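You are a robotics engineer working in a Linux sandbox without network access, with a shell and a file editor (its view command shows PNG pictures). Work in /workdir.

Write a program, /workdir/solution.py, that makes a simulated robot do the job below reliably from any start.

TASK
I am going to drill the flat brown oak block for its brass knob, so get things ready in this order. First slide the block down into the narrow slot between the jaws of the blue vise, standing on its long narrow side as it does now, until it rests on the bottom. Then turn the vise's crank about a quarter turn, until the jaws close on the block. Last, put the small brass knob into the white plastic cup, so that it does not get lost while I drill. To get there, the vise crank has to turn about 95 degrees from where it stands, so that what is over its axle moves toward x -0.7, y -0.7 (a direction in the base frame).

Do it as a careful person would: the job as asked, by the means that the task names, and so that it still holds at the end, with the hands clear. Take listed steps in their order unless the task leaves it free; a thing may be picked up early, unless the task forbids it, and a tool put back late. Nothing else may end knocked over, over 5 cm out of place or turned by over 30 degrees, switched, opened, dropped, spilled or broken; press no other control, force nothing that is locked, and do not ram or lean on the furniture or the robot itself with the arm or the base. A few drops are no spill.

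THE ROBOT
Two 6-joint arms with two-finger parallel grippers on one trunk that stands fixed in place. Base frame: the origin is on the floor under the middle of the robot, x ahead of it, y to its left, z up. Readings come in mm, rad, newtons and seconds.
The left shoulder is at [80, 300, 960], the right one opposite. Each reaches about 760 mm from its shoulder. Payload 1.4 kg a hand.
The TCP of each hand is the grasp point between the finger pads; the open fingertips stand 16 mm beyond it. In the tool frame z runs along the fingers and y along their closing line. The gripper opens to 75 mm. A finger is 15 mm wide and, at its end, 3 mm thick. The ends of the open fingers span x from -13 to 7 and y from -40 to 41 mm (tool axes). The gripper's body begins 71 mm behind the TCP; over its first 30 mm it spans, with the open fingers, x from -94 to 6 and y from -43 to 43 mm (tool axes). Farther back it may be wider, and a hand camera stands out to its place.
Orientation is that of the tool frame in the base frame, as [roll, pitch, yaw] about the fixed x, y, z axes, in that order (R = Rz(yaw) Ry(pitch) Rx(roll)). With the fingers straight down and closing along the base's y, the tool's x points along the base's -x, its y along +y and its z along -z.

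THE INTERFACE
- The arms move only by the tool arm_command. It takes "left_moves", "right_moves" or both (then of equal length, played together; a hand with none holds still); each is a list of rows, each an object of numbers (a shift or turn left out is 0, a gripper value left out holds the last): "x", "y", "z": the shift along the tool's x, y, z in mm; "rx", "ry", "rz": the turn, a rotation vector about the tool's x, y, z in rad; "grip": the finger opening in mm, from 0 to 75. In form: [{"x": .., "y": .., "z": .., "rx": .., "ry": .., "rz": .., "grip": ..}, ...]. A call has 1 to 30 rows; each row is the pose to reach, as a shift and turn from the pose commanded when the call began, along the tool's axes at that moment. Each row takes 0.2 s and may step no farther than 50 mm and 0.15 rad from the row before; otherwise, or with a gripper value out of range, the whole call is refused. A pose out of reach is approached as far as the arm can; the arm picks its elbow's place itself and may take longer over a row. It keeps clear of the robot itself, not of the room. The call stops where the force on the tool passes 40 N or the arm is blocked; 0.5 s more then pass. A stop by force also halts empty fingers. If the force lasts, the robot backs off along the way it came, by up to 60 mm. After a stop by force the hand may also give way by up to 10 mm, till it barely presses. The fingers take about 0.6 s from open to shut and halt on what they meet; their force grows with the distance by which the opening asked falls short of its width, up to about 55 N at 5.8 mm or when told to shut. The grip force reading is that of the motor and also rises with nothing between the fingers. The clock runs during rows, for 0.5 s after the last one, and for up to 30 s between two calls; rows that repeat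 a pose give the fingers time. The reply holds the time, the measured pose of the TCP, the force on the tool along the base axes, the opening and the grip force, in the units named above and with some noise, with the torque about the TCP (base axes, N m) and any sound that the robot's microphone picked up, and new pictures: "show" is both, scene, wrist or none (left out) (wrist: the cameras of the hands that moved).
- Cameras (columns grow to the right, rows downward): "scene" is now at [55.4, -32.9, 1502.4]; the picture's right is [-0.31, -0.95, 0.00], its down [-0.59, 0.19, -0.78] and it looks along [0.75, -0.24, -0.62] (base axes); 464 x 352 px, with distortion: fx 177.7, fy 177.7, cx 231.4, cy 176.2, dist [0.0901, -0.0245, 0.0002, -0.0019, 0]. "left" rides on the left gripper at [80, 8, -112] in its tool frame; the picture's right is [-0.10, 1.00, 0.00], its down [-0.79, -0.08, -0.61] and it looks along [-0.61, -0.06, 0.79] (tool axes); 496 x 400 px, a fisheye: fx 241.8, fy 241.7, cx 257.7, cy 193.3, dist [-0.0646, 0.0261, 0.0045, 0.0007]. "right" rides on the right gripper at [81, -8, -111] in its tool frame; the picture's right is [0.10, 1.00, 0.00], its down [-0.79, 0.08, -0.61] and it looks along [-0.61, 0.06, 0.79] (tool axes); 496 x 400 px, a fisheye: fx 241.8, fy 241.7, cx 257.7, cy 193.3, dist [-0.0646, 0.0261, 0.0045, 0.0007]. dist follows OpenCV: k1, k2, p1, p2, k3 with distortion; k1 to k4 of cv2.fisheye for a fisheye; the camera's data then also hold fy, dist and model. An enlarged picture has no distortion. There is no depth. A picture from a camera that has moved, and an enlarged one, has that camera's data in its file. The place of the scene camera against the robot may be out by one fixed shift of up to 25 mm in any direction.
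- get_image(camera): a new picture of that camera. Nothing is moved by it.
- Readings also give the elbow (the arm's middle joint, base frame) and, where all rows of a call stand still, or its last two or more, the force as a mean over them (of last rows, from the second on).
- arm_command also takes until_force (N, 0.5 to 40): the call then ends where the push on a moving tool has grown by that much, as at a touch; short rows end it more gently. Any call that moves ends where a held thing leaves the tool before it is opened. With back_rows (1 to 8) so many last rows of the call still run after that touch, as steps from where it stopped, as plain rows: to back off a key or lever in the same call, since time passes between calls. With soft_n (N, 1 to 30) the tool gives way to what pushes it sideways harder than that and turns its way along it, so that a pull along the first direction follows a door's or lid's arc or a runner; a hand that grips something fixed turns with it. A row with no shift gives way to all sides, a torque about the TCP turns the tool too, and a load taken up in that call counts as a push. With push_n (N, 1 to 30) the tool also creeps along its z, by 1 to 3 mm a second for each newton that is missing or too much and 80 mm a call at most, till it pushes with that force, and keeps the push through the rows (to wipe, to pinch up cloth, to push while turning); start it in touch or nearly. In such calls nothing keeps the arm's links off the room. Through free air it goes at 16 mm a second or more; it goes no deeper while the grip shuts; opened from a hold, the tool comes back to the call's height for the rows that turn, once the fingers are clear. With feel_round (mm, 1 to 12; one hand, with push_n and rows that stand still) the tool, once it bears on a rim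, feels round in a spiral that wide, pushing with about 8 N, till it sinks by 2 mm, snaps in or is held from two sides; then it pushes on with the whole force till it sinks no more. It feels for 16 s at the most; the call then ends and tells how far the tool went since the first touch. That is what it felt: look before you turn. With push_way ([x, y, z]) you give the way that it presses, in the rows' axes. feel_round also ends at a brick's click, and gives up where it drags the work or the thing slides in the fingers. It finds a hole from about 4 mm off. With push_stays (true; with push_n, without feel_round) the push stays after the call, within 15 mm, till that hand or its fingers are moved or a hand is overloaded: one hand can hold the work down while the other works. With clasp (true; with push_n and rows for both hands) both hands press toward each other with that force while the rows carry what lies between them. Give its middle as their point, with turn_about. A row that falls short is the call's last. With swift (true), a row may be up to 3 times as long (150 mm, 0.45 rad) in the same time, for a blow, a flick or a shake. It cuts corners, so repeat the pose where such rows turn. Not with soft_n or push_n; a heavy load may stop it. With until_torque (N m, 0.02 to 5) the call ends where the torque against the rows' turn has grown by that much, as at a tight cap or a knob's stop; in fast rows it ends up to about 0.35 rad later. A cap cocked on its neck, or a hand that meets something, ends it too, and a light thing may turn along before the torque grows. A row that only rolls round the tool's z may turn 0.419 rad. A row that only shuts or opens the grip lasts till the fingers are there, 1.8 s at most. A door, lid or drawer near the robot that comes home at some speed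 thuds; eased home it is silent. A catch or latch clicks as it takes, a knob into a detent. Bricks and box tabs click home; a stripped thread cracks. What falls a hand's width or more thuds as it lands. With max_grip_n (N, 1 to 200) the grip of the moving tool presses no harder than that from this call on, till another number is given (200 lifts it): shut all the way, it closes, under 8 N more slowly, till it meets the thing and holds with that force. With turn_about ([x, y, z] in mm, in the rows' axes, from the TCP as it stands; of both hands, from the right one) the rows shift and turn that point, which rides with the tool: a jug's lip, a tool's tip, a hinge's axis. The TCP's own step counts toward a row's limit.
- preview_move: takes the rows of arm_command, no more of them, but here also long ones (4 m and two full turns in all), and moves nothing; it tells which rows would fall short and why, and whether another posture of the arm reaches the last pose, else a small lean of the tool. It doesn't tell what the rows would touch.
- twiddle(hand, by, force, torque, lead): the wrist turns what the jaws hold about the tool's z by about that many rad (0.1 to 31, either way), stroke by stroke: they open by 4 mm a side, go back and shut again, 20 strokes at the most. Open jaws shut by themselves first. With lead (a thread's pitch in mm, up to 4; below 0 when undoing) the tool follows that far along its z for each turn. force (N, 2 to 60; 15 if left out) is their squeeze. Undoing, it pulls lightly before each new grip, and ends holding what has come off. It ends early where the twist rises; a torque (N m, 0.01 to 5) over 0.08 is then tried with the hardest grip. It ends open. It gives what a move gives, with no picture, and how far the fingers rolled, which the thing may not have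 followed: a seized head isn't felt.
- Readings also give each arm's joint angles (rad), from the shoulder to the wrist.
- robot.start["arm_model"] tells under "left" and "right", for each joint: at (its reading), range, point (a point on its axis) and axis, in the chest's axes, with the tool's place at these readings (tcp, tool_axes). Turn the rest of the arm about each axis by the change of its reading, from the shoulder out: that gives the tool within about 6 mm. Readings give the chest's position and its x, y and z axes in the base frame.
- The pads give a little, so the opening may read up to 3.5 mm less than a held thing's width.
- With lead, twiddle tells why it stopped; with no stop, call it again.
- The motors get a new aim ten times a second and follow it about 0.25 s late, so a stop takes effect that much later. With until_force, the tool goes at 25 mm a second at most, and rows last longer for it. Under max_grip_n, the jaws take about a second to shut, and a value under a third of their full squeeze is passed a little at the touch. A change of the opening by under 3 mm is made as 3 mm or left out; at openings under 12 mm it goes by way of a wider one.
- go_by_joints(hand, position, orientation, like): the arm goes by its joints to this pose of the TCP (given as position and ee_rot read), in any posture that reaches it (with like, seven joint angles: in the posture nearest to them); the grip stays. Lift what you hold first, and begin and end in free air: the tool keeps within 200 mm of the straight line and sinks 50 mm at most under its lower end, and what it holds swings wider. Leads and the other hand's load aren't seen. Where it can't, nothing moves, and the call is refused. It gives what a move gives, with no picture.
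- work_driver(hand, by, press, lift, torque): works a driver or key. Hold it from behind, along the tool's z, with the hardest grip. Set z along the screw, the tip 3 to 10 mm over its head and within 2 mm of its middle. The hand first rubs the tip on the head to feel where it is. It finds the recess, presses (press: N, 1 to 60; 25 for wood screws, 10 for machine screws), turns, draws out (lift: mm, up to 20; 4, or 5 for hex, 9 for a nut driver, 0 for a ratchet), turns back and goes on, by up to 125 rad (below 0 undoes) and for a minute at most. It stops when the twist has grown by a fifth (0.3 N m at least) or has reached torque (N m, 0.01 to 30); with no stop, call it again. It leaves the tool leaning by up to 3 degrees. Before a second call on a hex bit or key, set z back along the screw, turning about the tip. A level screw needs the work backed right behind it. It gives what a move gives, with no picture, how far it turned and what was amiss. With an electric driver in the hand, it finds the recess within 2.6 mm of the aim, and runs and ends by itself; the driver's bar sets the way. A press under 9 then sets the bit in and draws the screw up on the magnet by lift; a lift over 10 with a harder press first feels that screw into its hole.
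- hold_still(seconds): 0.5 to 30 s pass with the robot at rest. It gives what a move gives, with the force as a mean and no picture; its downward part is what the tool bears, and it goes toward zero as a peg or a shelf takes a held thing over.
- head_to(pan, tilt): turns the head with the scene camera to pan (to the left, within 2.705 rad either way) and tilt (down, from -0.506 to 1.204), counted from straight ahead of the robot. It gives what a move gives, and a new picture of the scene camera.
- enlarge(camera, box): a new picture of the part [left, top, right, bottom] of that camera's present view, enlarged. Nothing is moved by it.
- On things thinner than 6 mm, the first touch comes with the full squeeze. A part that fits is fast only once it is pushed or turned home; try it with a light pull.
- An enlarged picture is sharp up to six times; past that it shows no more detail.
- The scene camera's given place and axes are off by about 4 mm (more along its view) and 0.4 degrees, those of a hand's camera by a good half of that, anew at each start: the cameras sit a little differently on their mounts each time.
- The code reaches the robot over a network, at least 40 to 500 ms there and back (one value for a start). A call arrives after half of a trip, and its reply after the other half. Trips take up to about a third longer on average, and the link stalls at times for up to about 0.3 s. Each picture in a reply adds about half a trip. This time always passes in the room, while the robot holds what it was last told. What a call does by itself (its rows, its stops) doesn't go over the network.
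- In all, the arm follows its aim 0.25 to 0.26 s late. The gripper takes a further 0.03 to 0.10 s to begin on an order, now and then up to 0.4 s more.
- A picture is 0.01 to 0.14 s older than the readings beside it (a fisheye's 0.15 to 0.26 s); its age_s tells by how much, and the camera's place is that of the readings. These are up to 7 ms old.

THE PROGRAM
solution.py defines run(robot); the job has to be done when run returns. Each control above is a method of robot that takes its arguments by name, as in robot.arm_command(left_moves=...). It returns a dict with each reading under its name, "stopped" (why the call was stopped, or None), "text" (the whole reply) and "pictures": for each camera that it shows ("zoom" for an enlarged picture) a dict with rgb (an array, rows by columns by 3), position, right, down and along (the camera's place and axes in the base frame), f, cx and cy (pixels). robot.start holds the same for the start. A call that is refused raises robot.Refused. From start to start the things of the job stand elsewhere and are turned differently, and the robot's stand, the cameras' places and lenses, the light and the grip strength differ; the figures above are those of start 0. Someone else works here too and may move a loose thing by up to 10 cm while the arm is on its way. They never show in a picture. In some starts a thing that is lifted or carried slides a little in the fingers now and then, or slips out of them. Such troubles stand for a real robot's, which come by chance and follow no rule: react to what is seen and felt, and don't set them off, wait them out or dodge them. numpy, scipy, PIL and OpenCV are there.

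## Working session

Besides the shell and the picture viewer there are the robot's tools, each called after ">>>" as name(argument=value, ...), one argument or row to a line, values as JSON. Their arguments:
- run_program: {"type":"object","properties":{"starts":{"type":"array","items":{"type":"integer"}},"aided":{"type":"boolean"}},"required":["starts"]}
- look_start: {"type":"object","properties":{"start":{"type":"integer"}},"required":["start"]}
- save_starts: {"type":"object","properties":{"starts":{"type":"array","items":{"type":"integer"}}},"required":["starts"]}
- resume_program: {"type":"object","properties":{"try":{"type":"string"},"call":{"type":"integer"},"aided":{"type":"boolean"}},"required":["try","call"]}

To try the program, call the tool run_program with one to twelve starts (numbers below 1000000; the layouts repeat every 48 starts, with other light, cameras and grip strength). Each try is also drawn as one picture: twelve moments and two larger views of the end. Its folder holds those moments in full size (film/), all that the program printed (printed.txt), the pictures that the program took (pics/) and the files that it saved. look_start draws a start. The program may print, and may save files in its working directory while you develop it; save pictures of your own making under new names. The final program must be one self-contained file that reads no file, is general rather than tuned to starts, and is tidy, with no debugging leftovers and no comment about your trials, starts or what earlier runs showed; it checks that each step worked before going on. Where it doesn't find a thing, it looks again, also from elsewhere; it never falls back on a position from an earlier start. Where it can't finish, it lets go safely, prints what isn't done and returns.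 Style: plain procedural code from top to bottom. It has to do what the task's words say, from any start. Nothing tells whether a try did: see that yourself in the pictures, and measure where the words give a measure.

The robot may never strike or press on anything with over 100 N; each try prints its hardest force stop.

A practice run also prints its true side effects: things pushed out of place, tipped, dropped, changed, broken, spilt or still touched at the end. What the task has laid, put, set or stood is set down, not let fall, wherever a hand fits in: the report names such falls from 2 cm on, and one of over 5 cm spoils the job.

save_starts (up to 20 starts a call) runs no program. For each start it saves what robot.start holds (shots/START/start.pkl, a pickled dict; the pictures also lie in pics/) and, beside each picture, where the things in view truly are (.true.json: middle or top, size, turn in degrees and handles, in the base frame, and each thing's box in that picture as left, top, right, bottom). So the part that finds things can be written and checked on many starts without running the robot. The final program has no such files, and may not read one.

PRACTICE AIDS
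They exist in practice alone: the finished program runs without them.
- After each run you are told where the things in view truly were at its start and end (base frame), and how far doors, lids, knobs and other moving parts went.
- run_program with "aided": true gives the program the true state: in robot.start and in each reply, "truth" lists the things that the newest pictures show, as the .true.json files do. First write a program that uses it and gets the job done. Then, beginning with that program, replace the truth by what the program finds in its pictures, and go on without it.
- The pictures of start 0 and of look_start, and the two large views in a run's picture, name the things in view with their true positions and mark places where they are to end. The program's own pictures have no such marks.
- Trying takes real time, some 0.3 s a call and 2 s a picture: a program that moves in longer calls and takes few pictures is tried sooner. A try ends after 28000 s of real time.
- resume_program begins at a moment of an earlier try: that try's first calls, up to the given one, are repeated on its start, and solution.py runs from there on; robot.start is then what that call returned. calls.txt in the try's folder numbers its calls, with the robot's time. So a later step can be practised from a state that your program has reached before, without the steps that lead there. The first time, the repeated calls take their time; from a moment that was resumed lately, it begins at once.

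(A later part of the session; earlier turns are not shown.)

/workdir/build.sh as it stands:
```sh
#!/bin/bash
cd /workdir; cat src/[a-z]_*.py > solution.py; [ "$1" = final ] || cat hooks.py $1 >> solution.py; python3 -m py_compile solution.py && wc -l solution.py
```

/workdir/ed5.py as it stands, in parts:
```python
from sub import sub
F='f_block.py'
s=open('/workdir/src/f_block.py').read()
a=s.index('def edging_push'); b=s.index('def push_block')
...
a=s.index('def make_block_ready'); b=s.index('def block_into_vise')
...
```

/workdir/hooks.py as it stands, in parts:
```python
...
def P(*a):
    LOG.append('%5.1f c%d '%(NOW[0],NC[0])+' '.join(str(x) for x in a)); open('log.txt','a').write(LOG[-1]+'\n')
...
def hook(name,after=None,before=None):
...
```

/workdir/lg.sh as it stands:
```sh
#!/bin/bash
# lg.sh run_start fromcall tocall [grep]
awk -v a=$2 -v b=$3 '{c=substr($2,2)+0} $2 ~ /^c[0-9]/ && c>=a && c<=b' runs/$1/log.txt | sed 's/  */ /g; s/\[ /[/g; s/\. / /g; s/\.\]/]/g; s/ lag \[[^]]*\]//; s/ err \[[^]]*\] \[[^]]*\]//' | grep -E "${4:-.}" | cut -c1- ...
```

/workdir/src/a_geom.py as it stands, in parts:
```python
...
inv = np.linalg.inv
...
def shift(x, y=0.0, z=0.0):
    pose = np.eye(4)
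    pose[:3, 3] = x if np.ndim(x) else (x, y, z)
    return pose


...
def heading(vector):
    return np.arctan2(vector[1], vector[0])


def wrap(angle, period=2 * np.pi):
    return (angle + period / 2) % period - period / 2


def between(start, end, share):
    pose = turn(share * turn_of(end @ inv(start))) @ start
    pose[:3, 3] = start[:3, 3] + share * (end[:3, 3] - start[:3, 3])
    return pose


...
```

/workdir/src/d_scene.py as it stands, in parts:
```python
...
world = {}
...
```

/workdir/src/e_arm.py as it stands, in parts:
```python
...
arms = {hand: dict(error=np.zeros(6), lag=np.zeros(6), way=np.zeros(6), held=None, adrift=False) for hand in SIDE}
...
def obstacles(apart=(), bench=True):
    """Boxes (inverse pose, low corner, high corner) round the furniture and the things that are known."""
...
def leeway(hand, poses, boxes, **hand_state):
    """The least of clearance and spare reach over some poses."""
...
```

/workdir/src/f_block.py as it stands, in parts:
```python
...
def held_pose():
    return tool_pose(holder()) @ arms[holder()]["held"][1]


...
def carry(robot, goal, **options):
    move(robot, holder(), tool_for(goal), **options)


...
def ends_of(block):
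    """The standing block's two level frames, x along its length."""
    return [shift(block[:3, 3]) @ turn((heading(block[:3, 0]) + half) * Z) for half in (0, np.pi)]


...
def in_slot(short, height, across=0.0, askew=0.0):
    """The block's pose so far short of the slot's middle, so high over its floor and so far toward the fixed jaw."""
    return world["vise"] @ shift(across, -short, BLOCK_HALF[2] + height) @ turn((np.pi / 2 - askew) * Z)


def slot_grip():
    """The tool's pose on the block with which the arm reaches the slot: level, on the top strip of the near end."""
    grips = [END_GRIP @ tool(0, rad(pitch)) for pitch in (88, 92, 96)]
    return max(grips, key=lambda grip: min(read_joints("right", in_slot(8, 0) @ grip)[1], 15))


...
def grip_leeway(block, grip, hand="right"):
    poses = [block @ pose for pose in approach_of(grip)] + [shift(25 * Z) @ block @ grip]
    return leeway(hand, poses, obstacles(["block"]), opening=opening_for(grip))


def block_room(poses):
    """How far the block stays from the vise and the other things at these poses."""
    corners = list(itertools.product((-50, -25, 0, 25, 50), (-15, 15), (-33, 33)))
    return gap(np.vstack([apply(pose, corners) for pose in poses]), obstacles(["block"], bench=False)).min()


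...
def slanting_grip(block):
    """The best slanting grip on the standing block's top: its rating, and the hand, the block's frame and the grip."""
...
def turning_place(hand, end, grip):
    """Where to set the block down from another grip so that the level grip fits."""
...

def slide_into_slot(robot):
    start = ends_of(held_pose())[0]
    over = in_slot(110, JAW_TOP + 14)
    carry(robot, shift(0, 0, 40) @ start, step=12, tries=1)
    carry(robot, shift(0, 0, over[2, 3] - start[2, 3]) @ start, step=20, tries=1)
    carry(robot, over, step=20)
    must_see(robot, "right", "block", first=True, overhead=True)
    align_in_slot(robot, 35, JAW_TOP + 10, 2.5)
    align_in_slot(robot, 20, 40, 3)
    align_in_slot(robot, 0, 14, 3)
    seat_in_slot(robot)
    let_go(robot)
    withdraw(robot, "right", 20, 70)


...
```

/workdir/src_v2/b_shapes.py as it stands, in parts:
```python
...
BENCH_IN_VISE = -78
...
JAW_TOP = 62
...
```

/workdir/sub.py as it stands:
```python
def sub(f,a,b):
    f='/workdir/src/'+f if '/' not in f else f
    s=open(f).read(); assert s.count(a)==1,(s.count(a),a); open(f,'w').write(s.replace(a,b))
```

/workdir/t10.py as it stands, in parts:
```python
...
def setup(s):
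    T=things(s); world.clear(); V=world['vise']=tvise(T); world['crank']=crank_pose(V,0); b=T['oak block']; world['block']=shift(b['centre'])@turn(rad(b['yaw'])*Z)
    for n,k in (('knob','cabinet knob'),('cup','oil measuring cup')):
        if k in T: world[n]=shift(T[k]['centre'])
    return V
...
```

View /workdir/runs/058_start129/film.png

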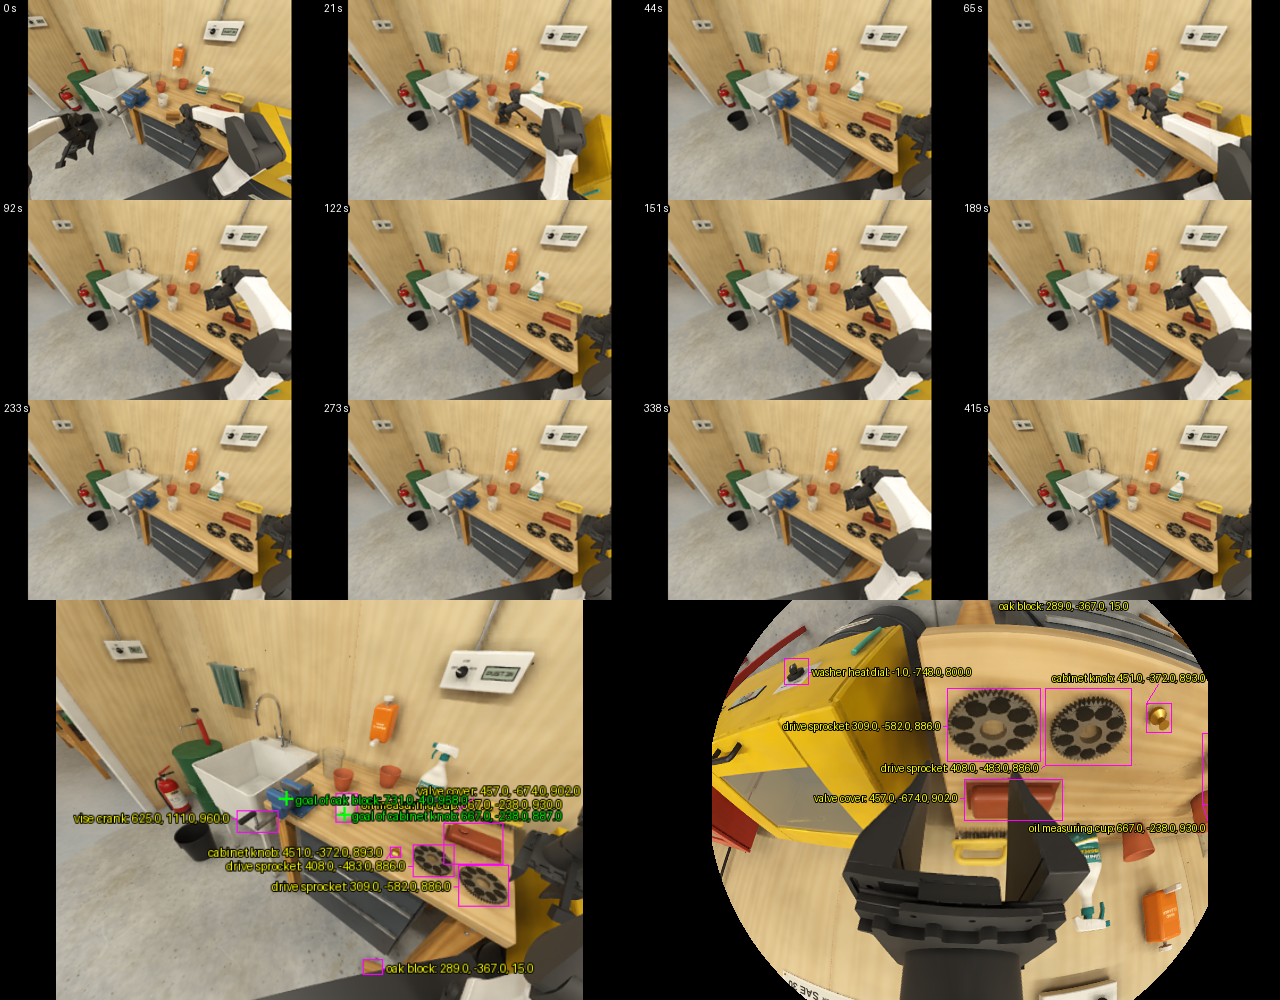

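```bash
cd /workdir; rm -rf src_v3; cp -r src src_v3; cat > ed6.py <<'EOF'
from sub import sub
sub('f_block.py','''def slide_into_slot(robot):
    start = ends_of(held_pose())[0]
    over = in_slot(110, JAW_TOP + 14)
    carry(robot, shift(0, 0, 40) @ start, step=12, tries=1)
    carry(robot, shift(0, 0, over[2, 3] - start[2, 3]) @ start, step=20, tries=1)
    carry(robot, over, step=20)
''','''def way_to_vise(start):
    """Poses that bring the block beside the vise, as low and as far from the bench's edge as there is room, and up."""
    top, boxes = JAW_TOP + 14 - BENCH_IN_VISE, obstacles()
    for rise, inward in itertools.product((55, 70, 90, 120, top), (45, 30, 15, 0)):
        stops = [shift(rise * Z) @ start] + [in_slot(125, BENCH_IN_VISE + height, inward) for height in (rise, top)]
        way = [between(a, b, share) for a, b in zip(stops, stops[1:]) for share in np.linspace(0.1, 1, 10)]
        if block_room(way) > 14 and leeway("right", map(tool_for, way), boxes, opening=30) > 16:
            break
    return stops


def slide_into_slot(robot):
    lifted, beside, raised = way_to_vise(ends_of(held_pose())[0])
    carry(robot, lifted, step=12, tries=1)
    carry(robot, beside, step=20, tries=1)
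    carry(robot, raised, step=20)
''')
EOF
python3 ed6.py; cat >> hooks.py <<'EOF'
hook('way_to_vise',lambda r,s:P('WAY',(inv(world['vise'])@s)[:3,3],'->',(inv(world['vise'])@r[1])[:3,3]))
EOF
./build.sh; cat t26.py
```

```text
1643 solution.py
from t10 import *
from multiprocessing import Pool
def plan():
    b=world['block']; g=slot_grip()
    if max(grip_leeway(e,g) for e in ends_of(b))>12: return 'level',0
    r,gr=slanting_grip(b); pr,p=swinging_push(b) if r<-8 else best_of([])
    if pr>r: return 'push',pr
    return ('grip',r) if gr else ('NONE',0)
def f(k):
    r=np.random.default_rng(k); s=k%36; V=setup(s); b0=world['block']
    if k>=36:
      while True:
        b=V@shift(r.uniform(0,50),r.uniform(-260,-120),-40.5)@turn(r.uniform(0,np.pi)*Z)
        if block_room([b])>15: break
      world['block']=b
    q=inv(V)@world['block']; return (*plan(),k,q[:2,3].round(),round(np.degrees(wrap(heading(q[:3,0])-np.pi/2,np.pi))))
if __name__=='__main__':
    R=Pool(4).map(f,range(int(sys.argv[1])))
    for kind in ('level','grip','push','NONE'):
        x=sorted([r for r in R if r[0]==kind],key=lambda r:r[1]); print(kind,len(x),'layouts',sum(r[2]<36 for r in x),[(round(r[1]),*r[2:]) for r in x[:8]] if kind!='level' else '')
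```

```bash
cd /workdir; cat t10.py; cat > t27.py <<'EOF'
from t10 import *
from multiprocessing import Pool
def f(s):
    V=setup(s); b=world['block']; g=slot_grip()
    end=max(ends_of(b),key=lambda e:grip_leeway(e,g))
    if grip_leeway(end,g)<12:
        r,gr=slanting_grip(b)
        if not gr: return s,'none'
        end=turning_place(*gr)
    world.pop('block'); arms['right']['held']=('block',inv(g))
    import time; t=time.time()
    st=way_to_vise(end); arms['right']['held']=None
    q=inv(V)@end
    return s,q[:2,3].round(),round(np.degrees(wrap(heading(q[:3,0])-np.pi/2))),'rise',round((st[0]-end)[2,3]),'in',round((inv(V)@st[1])[0,3]),'cup',(inv(V)@world['cup'])[:2,3].round(),'knob',(inv(V)@world['knob'])[:2,3].round(),'%.1fs'%(time.time()-t)
for r in Pool(4).map(f,range(36)): print(*r)
EOF
python3 t27.py
```

```text
from lib import *
from lay import things
def setup(s):
    T=things(s); world.clear(); V=world['vise']=tvise(T); world['crank']=crank_pose(V,0); b=T['oak block']; world['block']=shift(b['centre'])@turn(rad(b['yaw'])*Z)
    for n,k in (('knob','cabinet knob'),('cup','oil measuring cup')):
        if k in T: world[n]=shift(T[k]['centre'])
    return V
def desc(r):
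    rating,end,g=r
    if end is None: return 'none'
    return 'rating %.0f leeway %.0f askew %.0f pitch %.0f back %.0f lat %.0f h %.0f'%(rating,grip_leeway(end,g),np.degrees(heading(g[:3,2])),np.degrees(np.arccos(-g[2,2])),-g[0,3],g[1,3],g[2,3])
if __name__=='__main__':
  for s in range(36):
    V=setup(s); g=slot_grip(); lv=max(grip_leeway(e,g) for e in ends_of(world['block']))
    print(s,'level %.0f'%lv, '' if lv>12 else desc(slanting_grip(world["block"]))+' | push %.0f'%pushing_plan()[0])
  V=setup(30); b=world['block']; e=pushing_plan()[1]
  for a in range(0,35,4):
    world['block']=turned(e,rad(a)*Z,(-60,0,0)); print(a,(inv(V)@world['block'])[:2,3],desc(slanting_grip(world["block"])))multiprocessing.pool.RemoteTraceback: 
"""
Traceback (most recent call last):
  File "/workdir/t27.py", line 14, in f
    return s,q[:2,3].round(),round(np.degrees(wrap(heading(q[:3,0])-np.pi/2))),'rise',round((st[0]-end)[2,3]),'in',round((inv(V)@st[1])[0,3]),'cup',(inv(V)@world['cup'])[:2,3].round(),'knob',(inv(V)@world['knob'])[:2,3].round(),'%.1fs'%(time.time()-t)
                                                                                                                                                                                                       ~~~~~^^^^^^^^
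KeyError: 'knob'
"""

The above exception was the direct cause of the following exception:

Traceback (most recent call last):
  File "/workdir/t27.py", line 15, in <module>
    for r in Pool(4).map(f,range(36)): print(*r)
             ~~~~~~~~~~~^^^^^^^^^^^^^
KeyError: 'knob'
```

```bash
cd /workdir; sed -i "s/(inv(V)@world\['knob'\])/(inv(V)@world.get('knob',V))/" t27.py; python3 t27.py
```

```text
0 [  30. -160.] -45 rise 55 in 30 cup [ 218. -223.] knob [  99. -292.] 0.0s
1 [  30. -160.] -45 rise 55 in 30 cup [ 203. -249.] knob [  74. -327.] 0.0s
2 [  30. -260.] -45 rise 55 in 30 cup [ 148. -170.] knob [  16. -375.] 0.0s
3 [  30. -140.] -45 rise 70 in 0 cup [ 120. -298.] knob [  25. -321.] 0.1s
4 [  26. -171.] -103 rise 70 in 15 cup [  98. -346.] knob [ 114. -460.] 0.1s
5 [  30. -180.] -45 rise 55 in 45 cup [ 176. -166.] knob [ 130. -338.] 0.0s
6 [  30. -260.] -45 rise 55 in 45 cup [ 190. -334.] knob [   8. -409.] 0.0s
7 [  25. -163.] -79 rise 90 in 45 cup [ 143. -303.] knob [  15. -283.] 0.1s
8 [  30. -160.] -45 rise 55 in 15 cup [ 138. -311.] knob [  47. -247.] 0.0s
9 [  19. -162.] -40 rise 55 in 45 cup [ 164. -153.] knob [ 100. -334.] 0.0s
10 [  30. -260.] -45 rise 55 in 45 cup [ 218. -364.] knob [  34. -400.] 0.0s
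11 [  30. -140.] -70 rise 55 in 15 cup [  95. -337.] knob [  14. -437.] 0.1s
12 [  18. -137.] -40 rise 55 in 45 cup [ 190. -361.] knob [  68. -361.] 0.0s
13 [  30. -280.] -45 rise 55 in 45 cup [ 144. -189.] knob [0. 0.] 0.0s
14 [  26. -267.] -76 rise 55 in 45 cup [ 156. -408.] knob [  17. -408.] 0.0s
15 [  30. -160.] -45 rise 70 in 0 cup [ 210. -232.] knob [  29. -322.] 0.1s
16 [  21. -309.] -51 rise 55 in 30 cup [ 133. -442.] knob [  18. -385.] 0.0s
17 [  30. -200.] -45 rise 55 in 45 cup [ 213. -245.] knob [  53. -439.] 0.0s
18 [  30. -160.] -45 rise 90 in 45 cup [ 181. -114.] knob [  21. -305.] 0.2s
19 [  30. -280.] -45 rise 55 in 45 cup [ 209. -363.] knob [  30. -424.] 0.0s
20 [  18. -324.] -35 rise 55 in 45 cup [ 180. -457.] knob [ 117. -332.] 0.0s
21 [  30. -220.] -45 rise 55 in 45 cup [ 145. -224.] knob [  14. -412.] 0.0s
22 [  15. -140.] -45 rise 55 in 30 cup [  94. -207.] knob [  78. -325.] 0.0s
23 [  30. -200.] -45 rise 90 in 45 cup [ 116. -231.] knob [  26. -284.] 0.2s
24 [  30. -280.] -45 rise 70 in 15 cup [ 187. -468.] knob [  19. -401.] 0.1s
25 [  16. -207.] -38 rise 55 in 45 cup [ 172. -290.] knob [  13. -423.] 0.0s
26 [  30. -280.] -45 rise 70 in 15 cup [ 162. -414.] knob [   7. -471.] 0.1s
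27 [  30. -220.] -45 rise 55 in 45 cup [ 146. -323.] knob [  48. -377.] 0.0s
28 [  30. -160.] -45 rise 55 in 45 cup [ 176. -175.] knob [  94. -404.] 0.0s
29 [  30. -200.] -45 rise 55 in 45 cup [ 197. -236.] knob [  95. -336.] 0.0s
30 [  30. -140.] -70 rise 55 in 15 cup [ 118. -313.] knob [  76. -221.] 0.1s
31 [  30. -200.] -45 rise 55 in 45 cup [ 210. -353.] knob [  91. -337.] 0.0s
32 [  30. -140.] -55 rise 90 in 45 cup [ 186. -234.] knob [  26. -271.] 0.1s
33 [  30. -360.] -45 rise 55 in 15 cup [ 126. -217.] knob [0. 0.] 0.0s
34 [  15. -340.] -45 rise 55 in 0 cup [  91. -126.] knob [ 145. -228.] 0.0s
35 [  30. -220.] -45 rise 55 in 45 cup [ 190. -189.] knob [  70. -396.] 0.0s
```

>>> run_program(
  starts=[63,83,118,129,119,70,15,4],
  aided=true,
)

```text
start 63: the program ran to its end; ended at 184 s after 159 calls; force stops 0; side effects: none; picture: runs/059_start63/film.png
truly, at the start (base frame, mm): oak block middle [622.0, -136.0, 917.0], turned 90.0 degrees; vise jaws top [731.0, 4.0, 958.0], turned -135.0 degrees; vise crank middle [625.0, 111.0, 960.0], turned to 0.0 degrees (shut 0.0, open 360.0); cabinet knob middle [524.0, -244.0, 893.0], turned -22.0 degrees; oil measuring cup middle [716.0, -308.0, 930.0], turned -33.0 degrees; drive sprocket middle [481.0, -410.0, 886.0], turned 45.0 degrees; drive sprocket middle [382.0, -509.0, 886.0], turned 45.0 degrees; rag cabinet top drawer middle [631.0, -349.0, 713.0], slid to -0.0 (shut 0.0, open 392.0); valve cover middle [530.0, -601.0, 902.0], turned 45.0 degrees; vise jaw middle [700.0, 36.0, 968.0], slid to 0.0 (shut 0.0, open 42.0)
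truly, at the end (base frame, mm): oak block middle [737.0, 2.0, 995.0], turned 45.0 degrees; vise crank middle [605.0, 89.0, 926.0], turned to 97.2 degrees (shut 0.0, open 360.0); cabinet knob middle [727.0, -309.0, 897.0], turned -37.0 degrees; oil measuring cup middle [717.0, -309.0, 930.0], turned -33.0 degrees; drive sprocket middle [382.0, -509.0, 886.0], turned 45.0 degrees; drive sprocket middle [481.0, -410.0, 886.0], turned 45.0 degrees; valve cover middle [530.0, -601.0, 902.0], turned 45.0 degrees; washer heat dial middle [-1.0, -748.0, 800.0], turned to -0.0 degrees (shut 0.0, open 80.0)
truly, parts that move: vise crank turns from 0 (shut) to 360 (open) degrees: 0 at the start, 0 to 97.2 on the way, 97.2 at the end; rag cabinet top drawer slides from 0 (shut) to 392 (open) mm: -0 at the start, -0 to -0 on the way, -0 at the end; vise jaw slides from 0 (shut) to 42 (open) mm: 0 at the start, 0 to 1.2 on the way, 1.2 at the end; spray bottle trigger turns from 0 (shut) to 20 (open) degrees: -0 at the start, -0 to -0 on the way, -0 at the end; washer heat dial turns from 0 (shut) to 80 (open) degrees: -0 at the start, -0 to -0 on the way, -0 at the end; rag cabinet second drawer slides from 0 (shut) to 392 (open) mm: 0 at the start, 0 to 0 on the way, 0 at the end; hand cleaner pump slides from 0 (shut) to 15 (open) mm: -0 at the start, -0 to -0 on the way, -0 at the end
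Done.
t 184 calls 159

start 83: the program ran to its end; ended at 202 s after 179 calls; force stops 0; side effects: none; picture: runs/059_start83/film.png
truly, at the start (base frame, mm): oak block middle [585.0, -153.0, 917.0], turned 28.0 degrees; vise jaws top [731.0, 4.0, 958.0], turned -135.0 degrees; vise crank middle [625.0, 111.0, 960.0], turned to 0.0 degrees (shut 0.0, open 360.0); cabinet knob middle [501.0, -325.0, 893.0], turned -162.0 degrees; oil measuring cup middle [732.0, -264.0, 930.0], turned 25.0 degrees; drive sprocket middle [455.0, -436.0, 886.0], turned 45.0 degrees; drive sprocket middle [356.0, -535.0, 886.0], turned 45.0 degrees; rag cabinet top drawer middle [631.0, -349.0, 713.0], slid to -0.0 (shut 0.0, open 392.0); valve cover middle [505.0, -626.0, 902.0], turned 45.0 degrees; vise jaw middle [700.0, 36.0, 968.0], slid to 0.0 (shut 0.0, open 42.0)
truly, at the end (base frame, mm): oak block middle [735.0, 3.0, 995.0], turned 46.0 degrees; vise crank middle [605.0, 89.0, 927.0], turned to 96.1 degrees (shut 0.0, open 360.0); cabinet knob middle [758.0, -264.0, 897.0], turned -164.0 degrees; oil measuring cup middle [742.0, -263.0, 930.0], turned 26.0 degrees; drive sprocket middle [356.0, -535.0, 886.0], turned 45.0 degrees; drive sprocket middle [455.0, -436.0, 886.0], turned 45.0 degrees; valve cover middle [505.0, -626.0, 902.0], turned 45.0 degrees; washer heat dial middle [-1.0, -748.0, 800.0], turned to -0.0 degrees (shut 0.0, open 80.0)
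truly, parts that move: vise crank turns from 0 (shut) to 360 (open) degrees: 0 at the start, -0.2 to 96.1 on the way, 96.1 at the end; rag cabinet top drawer slides from 0 (shut) to 392 (open) mm: -0 at the start, -0 to -0 on the way, -0 at the end; vise jaw slides from 0 (shut) to 42 (open) mm: 0 at the start, 0 to 1.1 on the way, 1.1 at the end; washer heat dial turns from 0 (shut) to 80 (open) degrees: -0 at the start, -0 to -0 on the way, -0 at the end; spray bottle trigger turns from 0 (shut) to 20 (open) degrees: -0 at the start, -0 to -0 on the way, -0 at the end; rag cabinet second drawer slides from 0 (shut) to 392 (open) mm: 0 at the start, 0 to 0 on the way, 0 at the end; hand cleaner pump slides from 0 (shut) to 15 (open) mm: -0 at the start, -0 to -0 on the way, -0 at the end
Trouble: the knob is not where it was
Done.
t 201 calls 179

start 118: the program ran to its end; ended at 193 s after 156 calls; force stops 0; side effects: none; picture: runs/059_start118/film.png
truly, at the start (base frame, mm): oak block middle [596.0, -139.0, 917.0], turned 45.0 degrees; vise jaws top [696.0, -31.0, 958.0], turned -135.0 degrees; vise crank middle [589.0, 75.0, 960.0], turned to 0.0 degrees (shut 0.0, open 360.0); cabinet knob middle [521.0, -316.0, 893.0], turned -102.0 degrees; oil measuring cup middle [616.0, -244.0, 930.0], turned 95.0 degrees; drive sprocket middle [462.0, -429.0, 886.0], turned 45.0 degrees; drive sprocket middle [363.0, -528.0, 886.0], turned 45.0 degrees; rag cabinet top drawer middle [596.0, -384.0, 713.0], slid to -0.0 (shut 0.0, open 392.0); valve cover middle [511.0, -620.0, 902.0], turned 45.0 degrees; vise jaw middle [664.0, 0.0, 968.0], slid to 0.0 (shut 0.0, open 42.0)
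truly, at the end (base frame, mm): oak block middle [700.0, -31.0, 995.0], turned 46.0 degrees; vise crank middle [569.0, 54.0, 926.0], turned to 97.0 degrees (shut 0.0, open 360.0); cabinet knob middle [637.0, -244.0, 898.0], turned -72.0 degrees; oil measuring cup middle [621.0, -243.0, 930.0], turned 94.0 degrees; drive sprocket middle [363.0, -528.0, 886.0], turned 45.0 degrees; drive sprocket middle [462.0, -429.0, 886.0], turned 45.0 degrees; valve cover middle [511.0, -620.0, 902.0], turned 45.0 degrees
truly, parts that move: vise crank turns from 0 (shut) to 360 (open) degrees: 0 at the start, 0 to 97.1 on the way, 97 at the end; rag cabinet top drawer slides from 0 (shut) to 392 (open) mm: -0 at the start, -0 to -0 on the way, -0 at the end; vise jaw slides from 0 (shut) to 42 (open) mm: 0 at the start, 0 to 1.2 on the way, 1.2 at the end; spray bottle trigger turns from 0 (shut) to 20 (open) degrees: -0 at the start, -0 to -0 on the way, -0 at the end; rag cabinet second drawer slides from 0 (shut) to 392 (open) mm: 0 at the start, 0 to 0 on the way, 0 at the end
Done.
t 192 calls 156

start 129: the program ran to its end; ended at 180 s after 153 calls; force stops 0; side effects: none; picture: runs/059_start129/film.png
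truly, at the start (base frame, mm): oak block middle [497.0, -264.0, 917.0], turned -104.0 degrees; vise jaws top [731.0, 4.0, 958.0], turned -135.0 degrees; vise crank middle [625.0, 111.0, 960.0], turned to 0.0 degrees (shut 0.0, open 360.0); oil measuring cup middle [667.0, -238.0, 930.0], turned -121.0 degrees; drive sprocket middle [408.0, -483.0, 886.0], turned 45.0 degrees; drive sprocket middle [309.0, -582.0, 886.0], turned 45.0 degrees; rag cabinet top drawer middle [631.0, -349.0, 713.0], slid to -0.0 (shut 0.0, open 392.0); valve cover middle [457.0, -674.0, 902.0], turned 45.0 degrees; vise jaw middle [700.0, 36.0, 968.0], slid to 0.0 (shut 0.0, open 42.0)
truly, at the end (base frame, mm): oak block middle [734.0, 3.0, 995.0], turned -134.0 degrees; vise crank middle [605.0, 89.0, 927.0], turned to 95.9 degrees (shut 0.0, open 360.0); cabinet knob middle [683.0, -250.0, 897.0], turned -97.0 degrees; oil measuring cup middle [673.0, -236.0, 930.0], turned -122.0 degrees; drive sprocket middle [309.0, -582.0, 886.0], turned 45.0 degrees; drive sprocket middle [408.0, -483.0, 886.0], turned 45.0 degrees; valve cover middle [457.0, -674.0, 902.0], turned 45.0 degrees; washer heat dial middle [-1.0, -748.0, 800.0], turned to -0.0 degrees (shut 0.0, open 80.0)
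truly, parts that move: vise crank turns from 0 (shut) to 360 (open) degrees: 0 at the start, -0.1 to 95.9 on the way, 95.9 at the end; rag cabinet top drawer slides from 0 (shut) to 392 (open) mm: -0 at the start, -0 to -0 on the way, -0 at the end; vise jaw slides from 0 (shut) to 42 (open) mm: 0 at the start, 0 to 1.2 on the way, 1.2 at the end; washer heat dial turns from 0 (shut) to 80 (open) degrees: -0 at the start, -0 to -0 on the way, -0 at the end; spray bottle trigger turns from 0 (shut) to 20 (open) degrees: -0 at the start, -0 to -0 on the way, -0 at the end; rag cabinet second drawer slides from 0 (shut) to 392 (open) mm: 0 at the start, 0 to 0 on the way, 0 at the end
Done.
t 179 calls 153

start 119: the program ran to its end; ended at 268 s after 184 calls; force stops 0; side effects: none; picture: runs/059_start119/film.png
truly, at the start (base frame, mm): oak block middle [592.0, -144.0, 917.0], turned 45.0 degrees; vise jaws top [731.0, 4.0, 958.0], turned -135.0 degrees; vise crank middle [625.0, 111.0, 960.0], turned to 0.0 degrees (shut 0.0, open 360.0); cabinet knob middle [549.0, -215.0, 893.0], turned 37.0 degrees; oil measuring cup middle [650.0, -241.0, 930.0], turned -68.0 degrees; drive sprocket middle [457.0, -433.0, 886.0], turned 45.0 degrees; drive sprocket middle [359.0, -532.0, 886.0], turned 45.0 degrees; rag cabinet top drawer middle [631.0, -349.0, 713.0], slid to -0.0 (shut 0.0, open 392.0); valve cover middle [507.0, -624.0, 902.0], turned 45.0 degrees; vise jaw middle [700.0, 36.0, 968.0], slid to 0.0 (shut 0.0, open 42.0)
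truly, at the end (base frame, mm): oak block middle [737.0, 5.0, 995.0], turned 47.0 degrees; vise crank middle [605.0, 89.0, 926.0], turned to 97.2 degrees (shut 0.0, open 360.0); cabinet knob middle [631.0, -243.0, 897.0], turned 60.0 degrees; oil measuring cup middle [646.0, -239.0, 930.0], turned -71.0 degrees; drive sprocket middle [359.0, -532.0, 886.0], turned 45.0 degrees; drive sprocket middle [457.0, -433.0, 886.0], turned 45.0 degrees; valve cover middle [507.0, -624.0, 902.0], turned 45.0 degrees; washer heat dial middle [-1.0, -748.0, 800.0], turned to -0.0 degrees (shut 0.0, open 80.0)
truly, parts that move: vise crank turns from 0 (shut) to 360 (open) degrees: 0 at the start, 0 to 97.2 on the way, 97.2 at the end; rag cabinet top drawer slides from 0 (shut) to 392 (open) mm: -0 at the start, -0 to -0 on the way, -0 at the end; vise jaw slides from 0 (shut) to 42 (open) mm: 0 at the start, 0 to 1.2 on the way, 1.2 at the end; washer heat dial turns from 0 (shut) to 80 (open) degrees: -0 at the start, -0 to -0 on the way, -0 at the end; rag cabinet second drawer slides from 0 (shut) to 392 (open) mm: 0 at the start, 0 to 0 on the way, 0 at the end; spray bottle trigger turns from 0 (shut) to 20 (open) degrees: -0 at the start, -0 to -0 on the way, -0 at the end
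Trouble: the knob is not where it was
Done.
t 266 calls 184

start 70: the program ran to its end; ended at 313 s after 230 calls; force stops 0; side effects: none; picture: runs/059_start70/film.png
truly, at the start (base frame, mm): oak block middle [596.0, -139.0, 917.0], turned 45.0 degrees; vise jaws top [696.0, -31.0, 958.0], turned -135.0 degrees; vise crank middle [589.0, 75.0, 960.0], turned to 0.0 degrees (shut 0.0, open 360.0); cabinet knob middle [521.0, -316.0, 893.0], turned -102.0 degrees; oil measuring cup middle [616.0, -244.0, 930.0], turned 95.0 degrees; drive sprocket middle [462.0, -429.0, 886.0], turned 45.0 degrees; drive sprocket middle [363.0, -528.0, 886.0], turned 45.0 degrees; rag cabinet top drawer middle [596.0, -384.0, 713.0], slid to -0.0 (shut 0.0, open 392.0); valve cover middle [511.0, -620.0, 902.0], turned 45.0 degrees; vise jaw middle [664.0, 0.0, 968.0], slid to 0.0 (shut 0.0, open 42.0)
truly, at the end (base frame, mm): oak block middle [700.0, -34.0, 995.0], turned 45.0 degrees; vise crank middle [569.0, 54.0, 926.0], turned to 98.0 degrees (shut 0.0, open 360.0); cabinet knob middle [643.0, -228.0, 897.0], turned -28.0 degrees; oil measuring cup middle [637.0, -232.0, 930.0], turned 90.0 degrees; drive sprocket middle [363.0, -528.0, 886.0], turned 45.0 degrees; drive sprocket middle [462.0, -429.0, 886.0], turned 45.0 degrees; valve cover middle [511.0, -620.0, 902.0], turned 45.0 degrees
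truly, parts that move: vise crank turns from 0 (shut) to 360 (open) degrees: 0 at the start, -0.1 to 98 on the way, 98 at the end; rag cabinet top drawer slides from 0 (shut) to 392 (open) mm: -0 at the start, -0 to -0 on the way, -0 at the end; vise jaw slides from 0 (shut) to 42 (open) mm: 0 at the start, 0 to 1.2 on the way, 1.2 at the end; spray bottle trigger turns from 0 (shut) to 20 (open) degrees: -0 at the start, -0 to -0 on the way, -0 at the end; rag cabinet second drawer slides from 0 (shut) to 392 (open) mm: 0 at the start, 0 to 0 on the way, 0 at the end
 78.5 c63 SLIP block 1.9 s after grip [  15.6 -135.9   17.2] yaw -55.6 tilt 2.6 | true [  12.  -143.4  -41. ] yaw -56 tilt 0
Trouble: the block has slipped out of the fingers
113.3 c85 SLIP block 2.1 s after grip [  13.4 -139.6   26.1] yaw -57.0 tilt 2.5 | true [   7.1 -148.4  -41. ] yaw -60 tilt 0
Trouble: the block has slipped out of the fingers
265.8 c194 SLIP knob 3.9 s after grip [  57.6 -283.8   42.7] | true [  95.5 -248.1  -64. ]
Trouble: the knob has slipped out of the fingers
Done.
t 311 calls 230  78.5 c63 STOP row 4 (right hand): the held thing left the tool; the comman; 113.3 c85 STOP row 5 (right hand): the held thing left the tool; the comman; 265.8 c194 STOP row 6 (right hand): the held thing left the tool; the comma

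start 15: the program ran to its end; ended at 210 s after 183 calls; force stops 0; side effects: none; picture: runs/059_start15/film.png
truly, at the start (base frame, mm): oak block middle [622.0, -136.0, 917.0], turned 90.0 degrees; vise jaws top [731.0, 4.0, 958.0], turned -135.0 degrees; vise crank middle [625.0, 111.0, 960.0], turned to 0.0 degrees (shut 0.0, open 360.0); cabinet knob middle [524.0, -244.0, 893.0], turned -22.0 degrees; oil measuring cup middle [716.0, -308.0, 930.0], turned -33.0 degrees; drive sprocket middle [481.0, -410.0, 886.0], turned 45.0 degrees; drive sprocket middle [382.0, -509.0, 886.0], turned 45.0 degrees; rag cabinet top drawer middle [631.0, -349.0, 713.0], slid to -0.0 (shut 0.0, open 392.0); valve cover middle [530.0, -601.0, 902.0], turned 45.0 degrees; vise jaw middle [700.0, 36.0, 968.0], slid to 0.0 (shut 0.0, open 42.0)
truly, at the end (base frame, mm): oak block middle [735.0, 2.0, 995.0], turned 43.0 degrees; vise crank middle [605.0, 89.0, 926.0], turned to 97.5 degrees (shut 0.0, open 360.0); cabinet knob middle [732.0, -308.0, 897.0], turned -15.0 degrees; oil measuring cup middle [717.0, -308.0, 930.0], turned -33.0 degrees; drive sprocket middle [382.0, -509.0, 886.0], turned 45.0 degrees; drive sprocket middle [481.0, -410.0, 886.0], turned 45.0 degrees; valve cover middle [530.0, -601.0, 902.0], turned 45.0 degrees; washer heat dial middle [-1.0, -748.0, 800.0], turned to -0.0 degrees (shut 0.0, open 80.0)
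truly, parts that move: vise crank turns from 0 (shut) to 360 (open) degrees: 0 at the start, 0 to 97.5 on the way, 97.5 at the end; rag cabinet top drawer slides from 0 (shut) to 392 (open) mm: -0 at the start, -0 to -0 on the way, -0 at the end; vise jaw slides from 0 (shut) to 42 (open) mm: 0 at the start, 0 to 1.3 on the way, 1.3 at the end; washer heat dial turns from 0 (shut) to 80 (open) degrees: -0 at the start, -0 to -0 on the way, -0 at the end; spray bottle trigger turns from 0 (shut) to 20 (open) degrees: -0 at the start, -0 to -0 on the way, -0 at the end; rag cabinet second drawer slides from 0 (shut) to 392 (open) mm: 0 at the start, 0 to 0 on the way, 0 at the end; hand cleaner pump slides from 0 (shut) to 15 (open) mm: -0 at the start, -0 to -0 on the way, -0 at the end
Trouble: the knob is not where it was
Done.
t 210 calls 183

start 4: the program ran to its end; ended at 212 s after 164 calls; force stops 0; side effects: none; picture: runs/059_start4/film.png
truly, at the start (base frame, mm): oak block middle [590.0, 99.0, 917.0], turned 167.0 degrees; vise jaws top [564.0, 270.0, 958.0], turned -90.0 degrees; vise crank middle [413.0, 270.0, 960.0], turned to 0.0 degrees (shut 0.0, open 360.0); cabinet knob middle [678.0, -190.0, 893.0], turned -132.0 degrees; oil measuring cup middle [662.0, -76.0, 930.0], turned -163.0 degrees; vise jaw middle [519.0, 270.0, 968.0], slid to 0.0 (shut 0.0, open 42.0); drive sprocket middle [680.0, -326.0, 886.0], turned 90.0 degrees; drive sprocket middle [680.0, -466.0, 886.0], turned 90.0 degrees
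truly, at the end (base frame, mm): oak block middle [563.0, 268.0, 995.0], turned -94.0 degrees; vise crank middle [415.0, 240.0, 926.0], turned to 97.6 degrees (shut 0.0, open 360.0); cabinet knob middle [685.0, -74.0, 897.0], turned -44.0 degrees; oil measuring cup middle [669.0, -73.0, 930.0], turned -163.0 degrees; vise jaw middle [521.0, 270.0, 968.0], slid to 1.2 (shut 0.0, open 42.0)
truly, parts that move: vise crank turns from 0 (shut) to 360 (open) degrees: 0 at the start, -0.4 to 97.7 on the way, 97.6 at the end; vise jaw slides from 0 (shut) to 42 (open) mm: 0 at the start, 0 to 1.2 on the way, 1.2 at the end; rag cabinet top drawer slides from 0 (shut) to 392 (open) mm: -0 at the start, -0 to -0 on the way, -0 at the end; spray bottle trigger turns from 0 (shut) to 20 (open) degrees: -0 at the start, -0 to -0 on the way, -0 at the end; rag cabinet second drawer slides from 0 (shut) to 392 (open) mm: 0 at the start, 0 to 0 on the way, 0 at the end
Done.
t 211 calls 164
```

```bash
cd /workdir; ./lg.sh 059_start70 55 90 | cut -c1-150; ./lg.sh 059_start70 160 230 'cup|SLIP|grip'
```

```text
 71.3 c56 move [-22 -164 -9] miss [0.4 1.2 4.4] 1.1 F [1 -0 0]
 71.3 c57 sight block sup 0.96 0.81 d [0 0 -0.5] S1 [13.7 -139.2 -40.6] yaw -55.3 tilt 0.0 | true [14.1 -138.5 -41 ] yaw -55 tilt 0 
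 74.6 c60 move [-22 -164 -9] miss [-0.2 0.5 0.8] 0.4 F [0 -0 -2]
 74.6 c61 sight block sup 0.93 0.81 d [0.5 -0.6 -0.3] S1 [13.8 -138.9 -40.6] yaw -55.4 tilt 0.0 | true [14.1 -138.5 -41 ] yaw -55 tilt 0 
 76.6 c62 grip 0 -> 29.6
 76.6 c62 WAY [14.5 -139.9 -40.6] -> [30 -125 14.5]
 78.5 c63 STOP stopped in row 4 (right hand): the held thing left the tool; the commanded pose is now the measured one
 78.5 c63 SLIP block 1.9 s after grip [15.6 -135.9 17.2] yaw -55.6 tilt 2.6 | true [12 -143.4 -41 ] yaw -56 tilt 0
 78.5 c63 TROUBLE in move the block has slipped out of the fingers
 79.8 c64 grip 50 -> 49.8
 90.9 c67 travel right 36 room 80 49 152
 90.9 c68 inslot False 0.00 [15.6 -135.9 17.2] yaw -55.6 tilt 2.6 | true [12 -143.4 -41 ] yaw -56 tilt 0
 90.9 c70 find cup True [93.1 -207.7 -27.1] | true [94 -207 -28]
 90.9 c72 find knob True [78.3 -325.4 -64.5] | true [77.8 -325.1 -65 ]
 90.9 c74 find block True [12.4 -143.3 -41.2] yaw -56.0 tilt 0.0 | true [12 -143.4 -41 ] yaw -56 tilt 0
 95.7 c75 grip 58.0 -> 57.8
104.9 c77 travel right 38 room 165 48 72
104.9 c78 sight block sup 0.97 0.90 d [-5.4 -14.1 2.3] S22 [12.2 -143.6 -41.1] yaw -56.7 tilt 0.0 | true [12 -143.4 -41 ] yaw -56 tilt 0 
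106.7 c79 move [-62 -193 -7] miss [-0.1 -0.8 -1.6] 0.4 F [-4 -1 2]
106.7 c80 sight block sup 0.98 0.84 d [-1.2 2.3 -0.3] S3 [12 -144.3 -40.7] yaw -56.7 tilt 0.0 | true [12 -143.4 -41 ] yaw -56 tilt 0 
109.6 c82 move [-25 -168 -9] miss [0.3 0.5 -0.8] 0.2 F [-5 -3 3]
109.6 c83 sight block sup 0.98 0.82 d [0.8 -0 0.4] S2 [11.7 -143.6 -40.6] yaw -56.8 tilt 0.0 | true [12 -143.4 -41 ] yaw -56 tilt 0 
111.2 c84 grip 0 -> 29.6
111.2 c84 WAY [11.8 -143.8 -40.6] -> [15 -125 14.5]
113.3 c85 STOP stopped in row 5 (right hand): the held thing left the tool; the commanded pose is now the measured one
113.3 c85 SLIP block 2.1 s after grip [13.4 -139.6 26.1] yaw -57.0 tilt 2.5 | true [7.1 -148.4 -41 ] yaw -60 tilt 0
113.3 c85 TROUBLE in move the block has slipped out of the fingers
114.6 c86 grip 50 -> 50.5
126.1 c89 travel right 37 room 76 47 154
126.1 c90 inslot False 0.00 [13.4 -139.6 26.1] yaw -57.0 tilt 2.5 | true [7.1 -148.4 -41 ] yaw -60 tilt 0
237.2 c174 grip 55 -> 55.1
246.4 c179 find cup True [92.9 -207.8 -27 ] | true [94 -207 -28]
249.8 c182 grip 56 -> 54.3
261.9 c192 grip 0 -> 30.0
265.8 c194 SLIP knob 3.9 s after grip [57.6 -283.8 42.7] | true [95.5 -248.1 -64 ]
267.1 c195 grip 50 -> 50.5
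274.1 c199 find cup True [96.9 -189.2 -27.3] | true [98.3 -188.7 -28 ]
276.9 c202 grip 56 -> 56.2
288.2 c211 grip 0 -> 31.2
295.0 c216 sight cup sup 0.84 0.90 d [0.7 -1.2 1 ] S2 [97.5 -189.5 -27.3] | true [98.3 -188.7 -28 ] KNOB [59.3 -238.1 76.9] | true [56.6 -237.4 76 ]
298.1 c219 sight cup sup 0.88 0.80 d [-1.1 1.3 -0.2] S2 [98.9 -189.2 -27.2] | true [98.3 -188.7 -28 ] KNOB [99.6 -182.4 61.2] | true [97.6 -180.9 60 ]
302.5 c222 grip 42 -> 42.2
310.8 c227 find cup True [99.5 -184.5 -27.3] | true [100.4 -183.7 -28 ]
```

```bash
cd /workdir; for r in 058_start125 058_start128 058_start130 059_start83 059_start119 059_start15; do echo == $r; grep -B2 -E "TROUBLE" runs/$r/log.txt | grep NOSIGHT | tail -1 | sed 's/  */ /g; s/ err \[[^]]*\] \[[^]]*\]//' | cut -c1-170; done; ./lg.sh 058_start123 100 140 'STOP|grip|wound|crank|knob' | cut -c1-160
```

```text
== 058_start125
166.1 c132 NOSIGHT knob sup 0.93 0.68 d [42. -5.3 0.8] S61 [ 93.5 -336.8 -65.3] | true [ 41. -368.1 -65. ] 
== 058_start128
170.3 c139 NOSIGHT knob sup 0.56 0.00 d [-40.4 10.6 -4.1] S69 [ 24.8 -272.1 -63.2] | true [ 101.1 -210.4 -65. ] 
== 058_start130
141.4 c132 NOSIGHT knob sup 0.00 0.83 d [-4.8 -0.3 -4.1] S3 [ 144.9 -231.7 -64.7] | true [ 118.8 -289.8 -65. ] 
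== 059_start83
158.3 c142 NOSIGHT knob sup 0.96 0.55 d [-27.5 -62.6 -1. ] S69 [ 69.6 -396. -64.7] | true [ 43.1 -332.1 -65. ] 
== 059_start119
199.9 c138 NOSIGHT knob sup 0.36 0.71 d [-15. -53.6 -25.4] S45 [ 25.9 -285.4 -64.2] | true [ 31.1 -197. -65. ] 
== 059_start15
160.6 c139 NOSIGHT knob sup 0.91 0.00 d [-35.8 75.4 6.4] S101 [ 27.3 -324.2 -63.5] | true [ 117.4 -365.3 -65. ] 
142.3 c109 STOP stopped in row 4 (left hand): the arm was blocked (hand on something outside); the commanded pose is now the m
145.4 c111 sight crank sup 0.64 0.83 d [-0.8 -4.6 0.9] S17 angle 84.7 true 84.6 jaw 1.0 
154.2 c115 wound read 95.8 angle 84.7 true 96.3 jaw 1.1
155.4 c116 grip 55 -> 55.2
164.2 c119 crank angle 96.0 true 96.3 jaw 1.3
164.2 c123 find knob True [47 -377.4 -63.7] | true [48.1 -377.5 -65 ]
167.7 c124 grip 56 -> 55.2
172.1 c126 sight knob sup 0.97 0.88 d [-1.1 -0.3 9.1] S14 [48.7 -378.2 -63.9] | true [48.1 -377.5 -65 ] 
174.1 c128 sight knob sup 0.94 0.92 d [-2.8 1 0.5] S4 [50.2 -378.3 -64 ] | true [48.1 -377.5 -65 ] 
175.8 c130 sight knob sup 0.92 0.86 d [-2.7 -0.2 0.5] S3 [50.9 -377.4 -64 ] | true [48.1 -377.5 -65 ] 
177.2 c132 sight knob sup 0.90 0.95 d [-0.3 -0.5 -1 ] S1 [51 -377.4 -64.1] | true [48.1 -377.5 -65 ] 
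179.5 c135 sight knob sup 0.90 0.85 d [0.3 -0.5 -0.6] S1 [51 -377.5 -64.2] | true [48.1 -377.5 -65 ] 
181.5 c137 sight knob sup 0.91 0.90 d [-0.8 -0.3 0.2] S1 [51.4 -377.5 -64.3] | true [48.1 -377.5 -65 ] 
183.2 c138 STOP stopped in row 1 (right hand): the held thing left the tool; the commanded pose is now the measured one
183.2 c138 grip 0 -> 0.0
183.2 c138 TROUBLE in grasp the fingers did not close on the knob
184.5 c139 grip 50 -> 50.4
```

```bash
cd /workdir; for r in 059_start63 059_start83 059_start4 058_start122 058_start131; do echo == $r; grep -B4 "released" runs/$r/log.txt | tail -5 | sed 's/  */ /g; s/ err \[[^]]*\] \[[^]]*\]//; s/ lag \[[^]]*\]//' | cut -c1-190; done; cat runs/059_start63/printed.txt | tail -5; ls runs/059_start63 | head -20
```

```text
== 059_start63
171.7 c148 sight cup sup 0.88 0.51 d [ 0.8 -0.6 -0.2] S0 [ 207.3 -234.1 -28.5] | true [ 210. -231.6 -28. ] KNOB [ 213.2 -228.4 59.7] | true [ 216.4 -228.1 62. ]
174.0 c150 move [ 207. -234. 36.] miss [ 0. 0.4 -3.6] 0.2 F [ 5. -0. -1.]
175.0 c151 move [ 207. -234. 21.] miss [ 0.2 -1.5 -0.4] 0.3 F [7. 1. 3.]
176.0 c152 grip 42 -> 42.4
176.0 c152 released
== 059_start83
189.3 c168 sight cup sup 0.81 0.59 d [0.8 0.1 2.7] S3 [ 191.8 -190. -28.5] | true [ 190.2 -189.2 -28. ] KNOB [ 194.7 -187.2 62.4] | true [ 190.2 -192.1 61. ]
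191.6 c170 move [ 188. -194. 37.] miss [-0.3 0.7 -6.1] 0.5 F [ 6. -0. -0.]
192.6 c171 move [ 188. -194. 25.] miss [0.8 0.5 4.2] 0.3 F [8. 1. 0.]
193.7 c172 grip 42 -> 41.6
193.7 c172 released
== 059_start4
197.4 c153 sight cup sup 0.98 0.90 d [ 0.6 -0.6 -1.7] S3 [ 99.6 -346.7 -27.5] | true [ 98. -346. -28.] KNOB [ 98. -349.5 48.2] | true [ 93. -354. 46.]
199.6 c155 move [ 95. -348. 38.] miss [0.1 0.7 1.8] 0.4 F [10. 4. 1.]
200.7 c156 move [ 95. -348. 23.] miss [-1. 0. 1.4] 0.3 F [8. 3. 1.]
201.7 c157 grip 42 -> 41.7
201.7 c157 released
== 058_start122
247.2 c154 sight cup sup 0.88 0.09 d [ 0.4 2.2 -0.5] S3 [ 165.6 -412.5 -31. ] | true [ 162. -414. -28.] KNOB [ 168.2 -410. 54.7] | true [ 162. -412. 60.]
250.8 c156 move [ 161. -414. 35.] miss [-0.1 -0.4 -7.6] 0.8 F [9. 2. 1.]
252.1 c157 move [ 161. -414. 22.] miss [-0. 0.8 0.9] 0.2 F [ 9. 2. -1.]
253.4 c158 grip 42 -> 42.0
253.4 c158 released
== 058_start131
174.0 c147 sight cup sup 0.89 0.64 d [ 1.5 -0.9 0.8] S3 [ 188.9 -188.9 -26.6] | true [ 190.2 -189.2 -28. ] KNOB [ 191.8 -189.5 59.7] | true [ 190.9 -192.8 57. ]
176.4 c149 move [ 186. -193. 39.] miss [-0.6 1.3 -8.6] 0.7 F [10. 1. 2.]
177.3 c150 move [ 186. -193. 26.] miss [ 0.6 -0.9 3.4] 0.4 F [15. 1. 2.]
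179.2 c151 grip 42 -> 42.2
179.2 c151 released
Done.
t 184 calls 159 
calls.txt
film
film.png
fol.txt
log.txt
o018_block0.png
o021_block0.png
o024_block0.png
o027_block0.png
o032_block0.png
o032_block1.png
o049_block0.png
o051_block0.png
o055_block0.png
o058_block0.png
o065_block0.png
o065_block1.png
o069_block0.png
o069_block1.png
o073_block0.png
```

```bash
cd /workdir; ./build.sh final; python3 -m pyflakes solution.py 2>&1 | head; awk 'length>120' solution.py | wc -l; awk 'length>120{print FILENAME": "FNR": "length}' src/*.py; python3 - <<'EOF'
import ast,re
s=open('solution.py').read(); t=ast.parse(s)
names=[]
for n in t.body:
    if isinstance(n,(ast.FunctionDef,ast.ClassDef)): names.append(n.name)
    elif isinstance(n,ast.Assign):
        for x in ast.walk(n.targets[0]):
            if isinstance(x,ast.Name): names.append(x.id)
used={}
for n in ast.walk(t):
    if isinstance(n,ast.Name) and isinstance(n.ctx,ast.Load): used[n.id]=used.get(n.id,0)+1
print('unused',[n for n in names if n not in used])
# unused args and locals, shadowing
for f in ast.walk(t):
    if isinstance(f,ast.FunctionDef):
        loads={x.id for x in ast.walk(f) if isinstance(x,ast.Name) and isinstance(x.ctx,ast.Load)}
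        stores={x.id for x in ast.walk(f) if isinstance(x,ast.Name) and isinstance(x.ctx,ast.Store)}|{a.arg for a in f.args.args}
        u=[x for x in stores-loads if x!='_']; sh=[x for x in stores if x in names]
        if u or sh: print(f.name,'unused',u,'shadows',sh)
print(sum(isinstance(n,ast.FunctionDef) for n in t.body),'functions')
EOF
```

```text
1544 solution.py
python3.13: No module named pyflakes
9
src/b_shapes.py: 14: 121
src/c_vision.py: 60: 122
src/c_vision.py: 182: 122
src/d_scene.py: 82: 121
src/d_scene.py: 134: 123
src/e_arm.py: 71: 126
src/f_block.py: 125: 121
src/f_block.py: 145: 123
src/z_run.py: 37: 124
unused []
outline unused [] shadows ['solid', 'run']
vise_in unused ['support'] shadows []
pushed unused [] shadows ['travel']
134 functions
```

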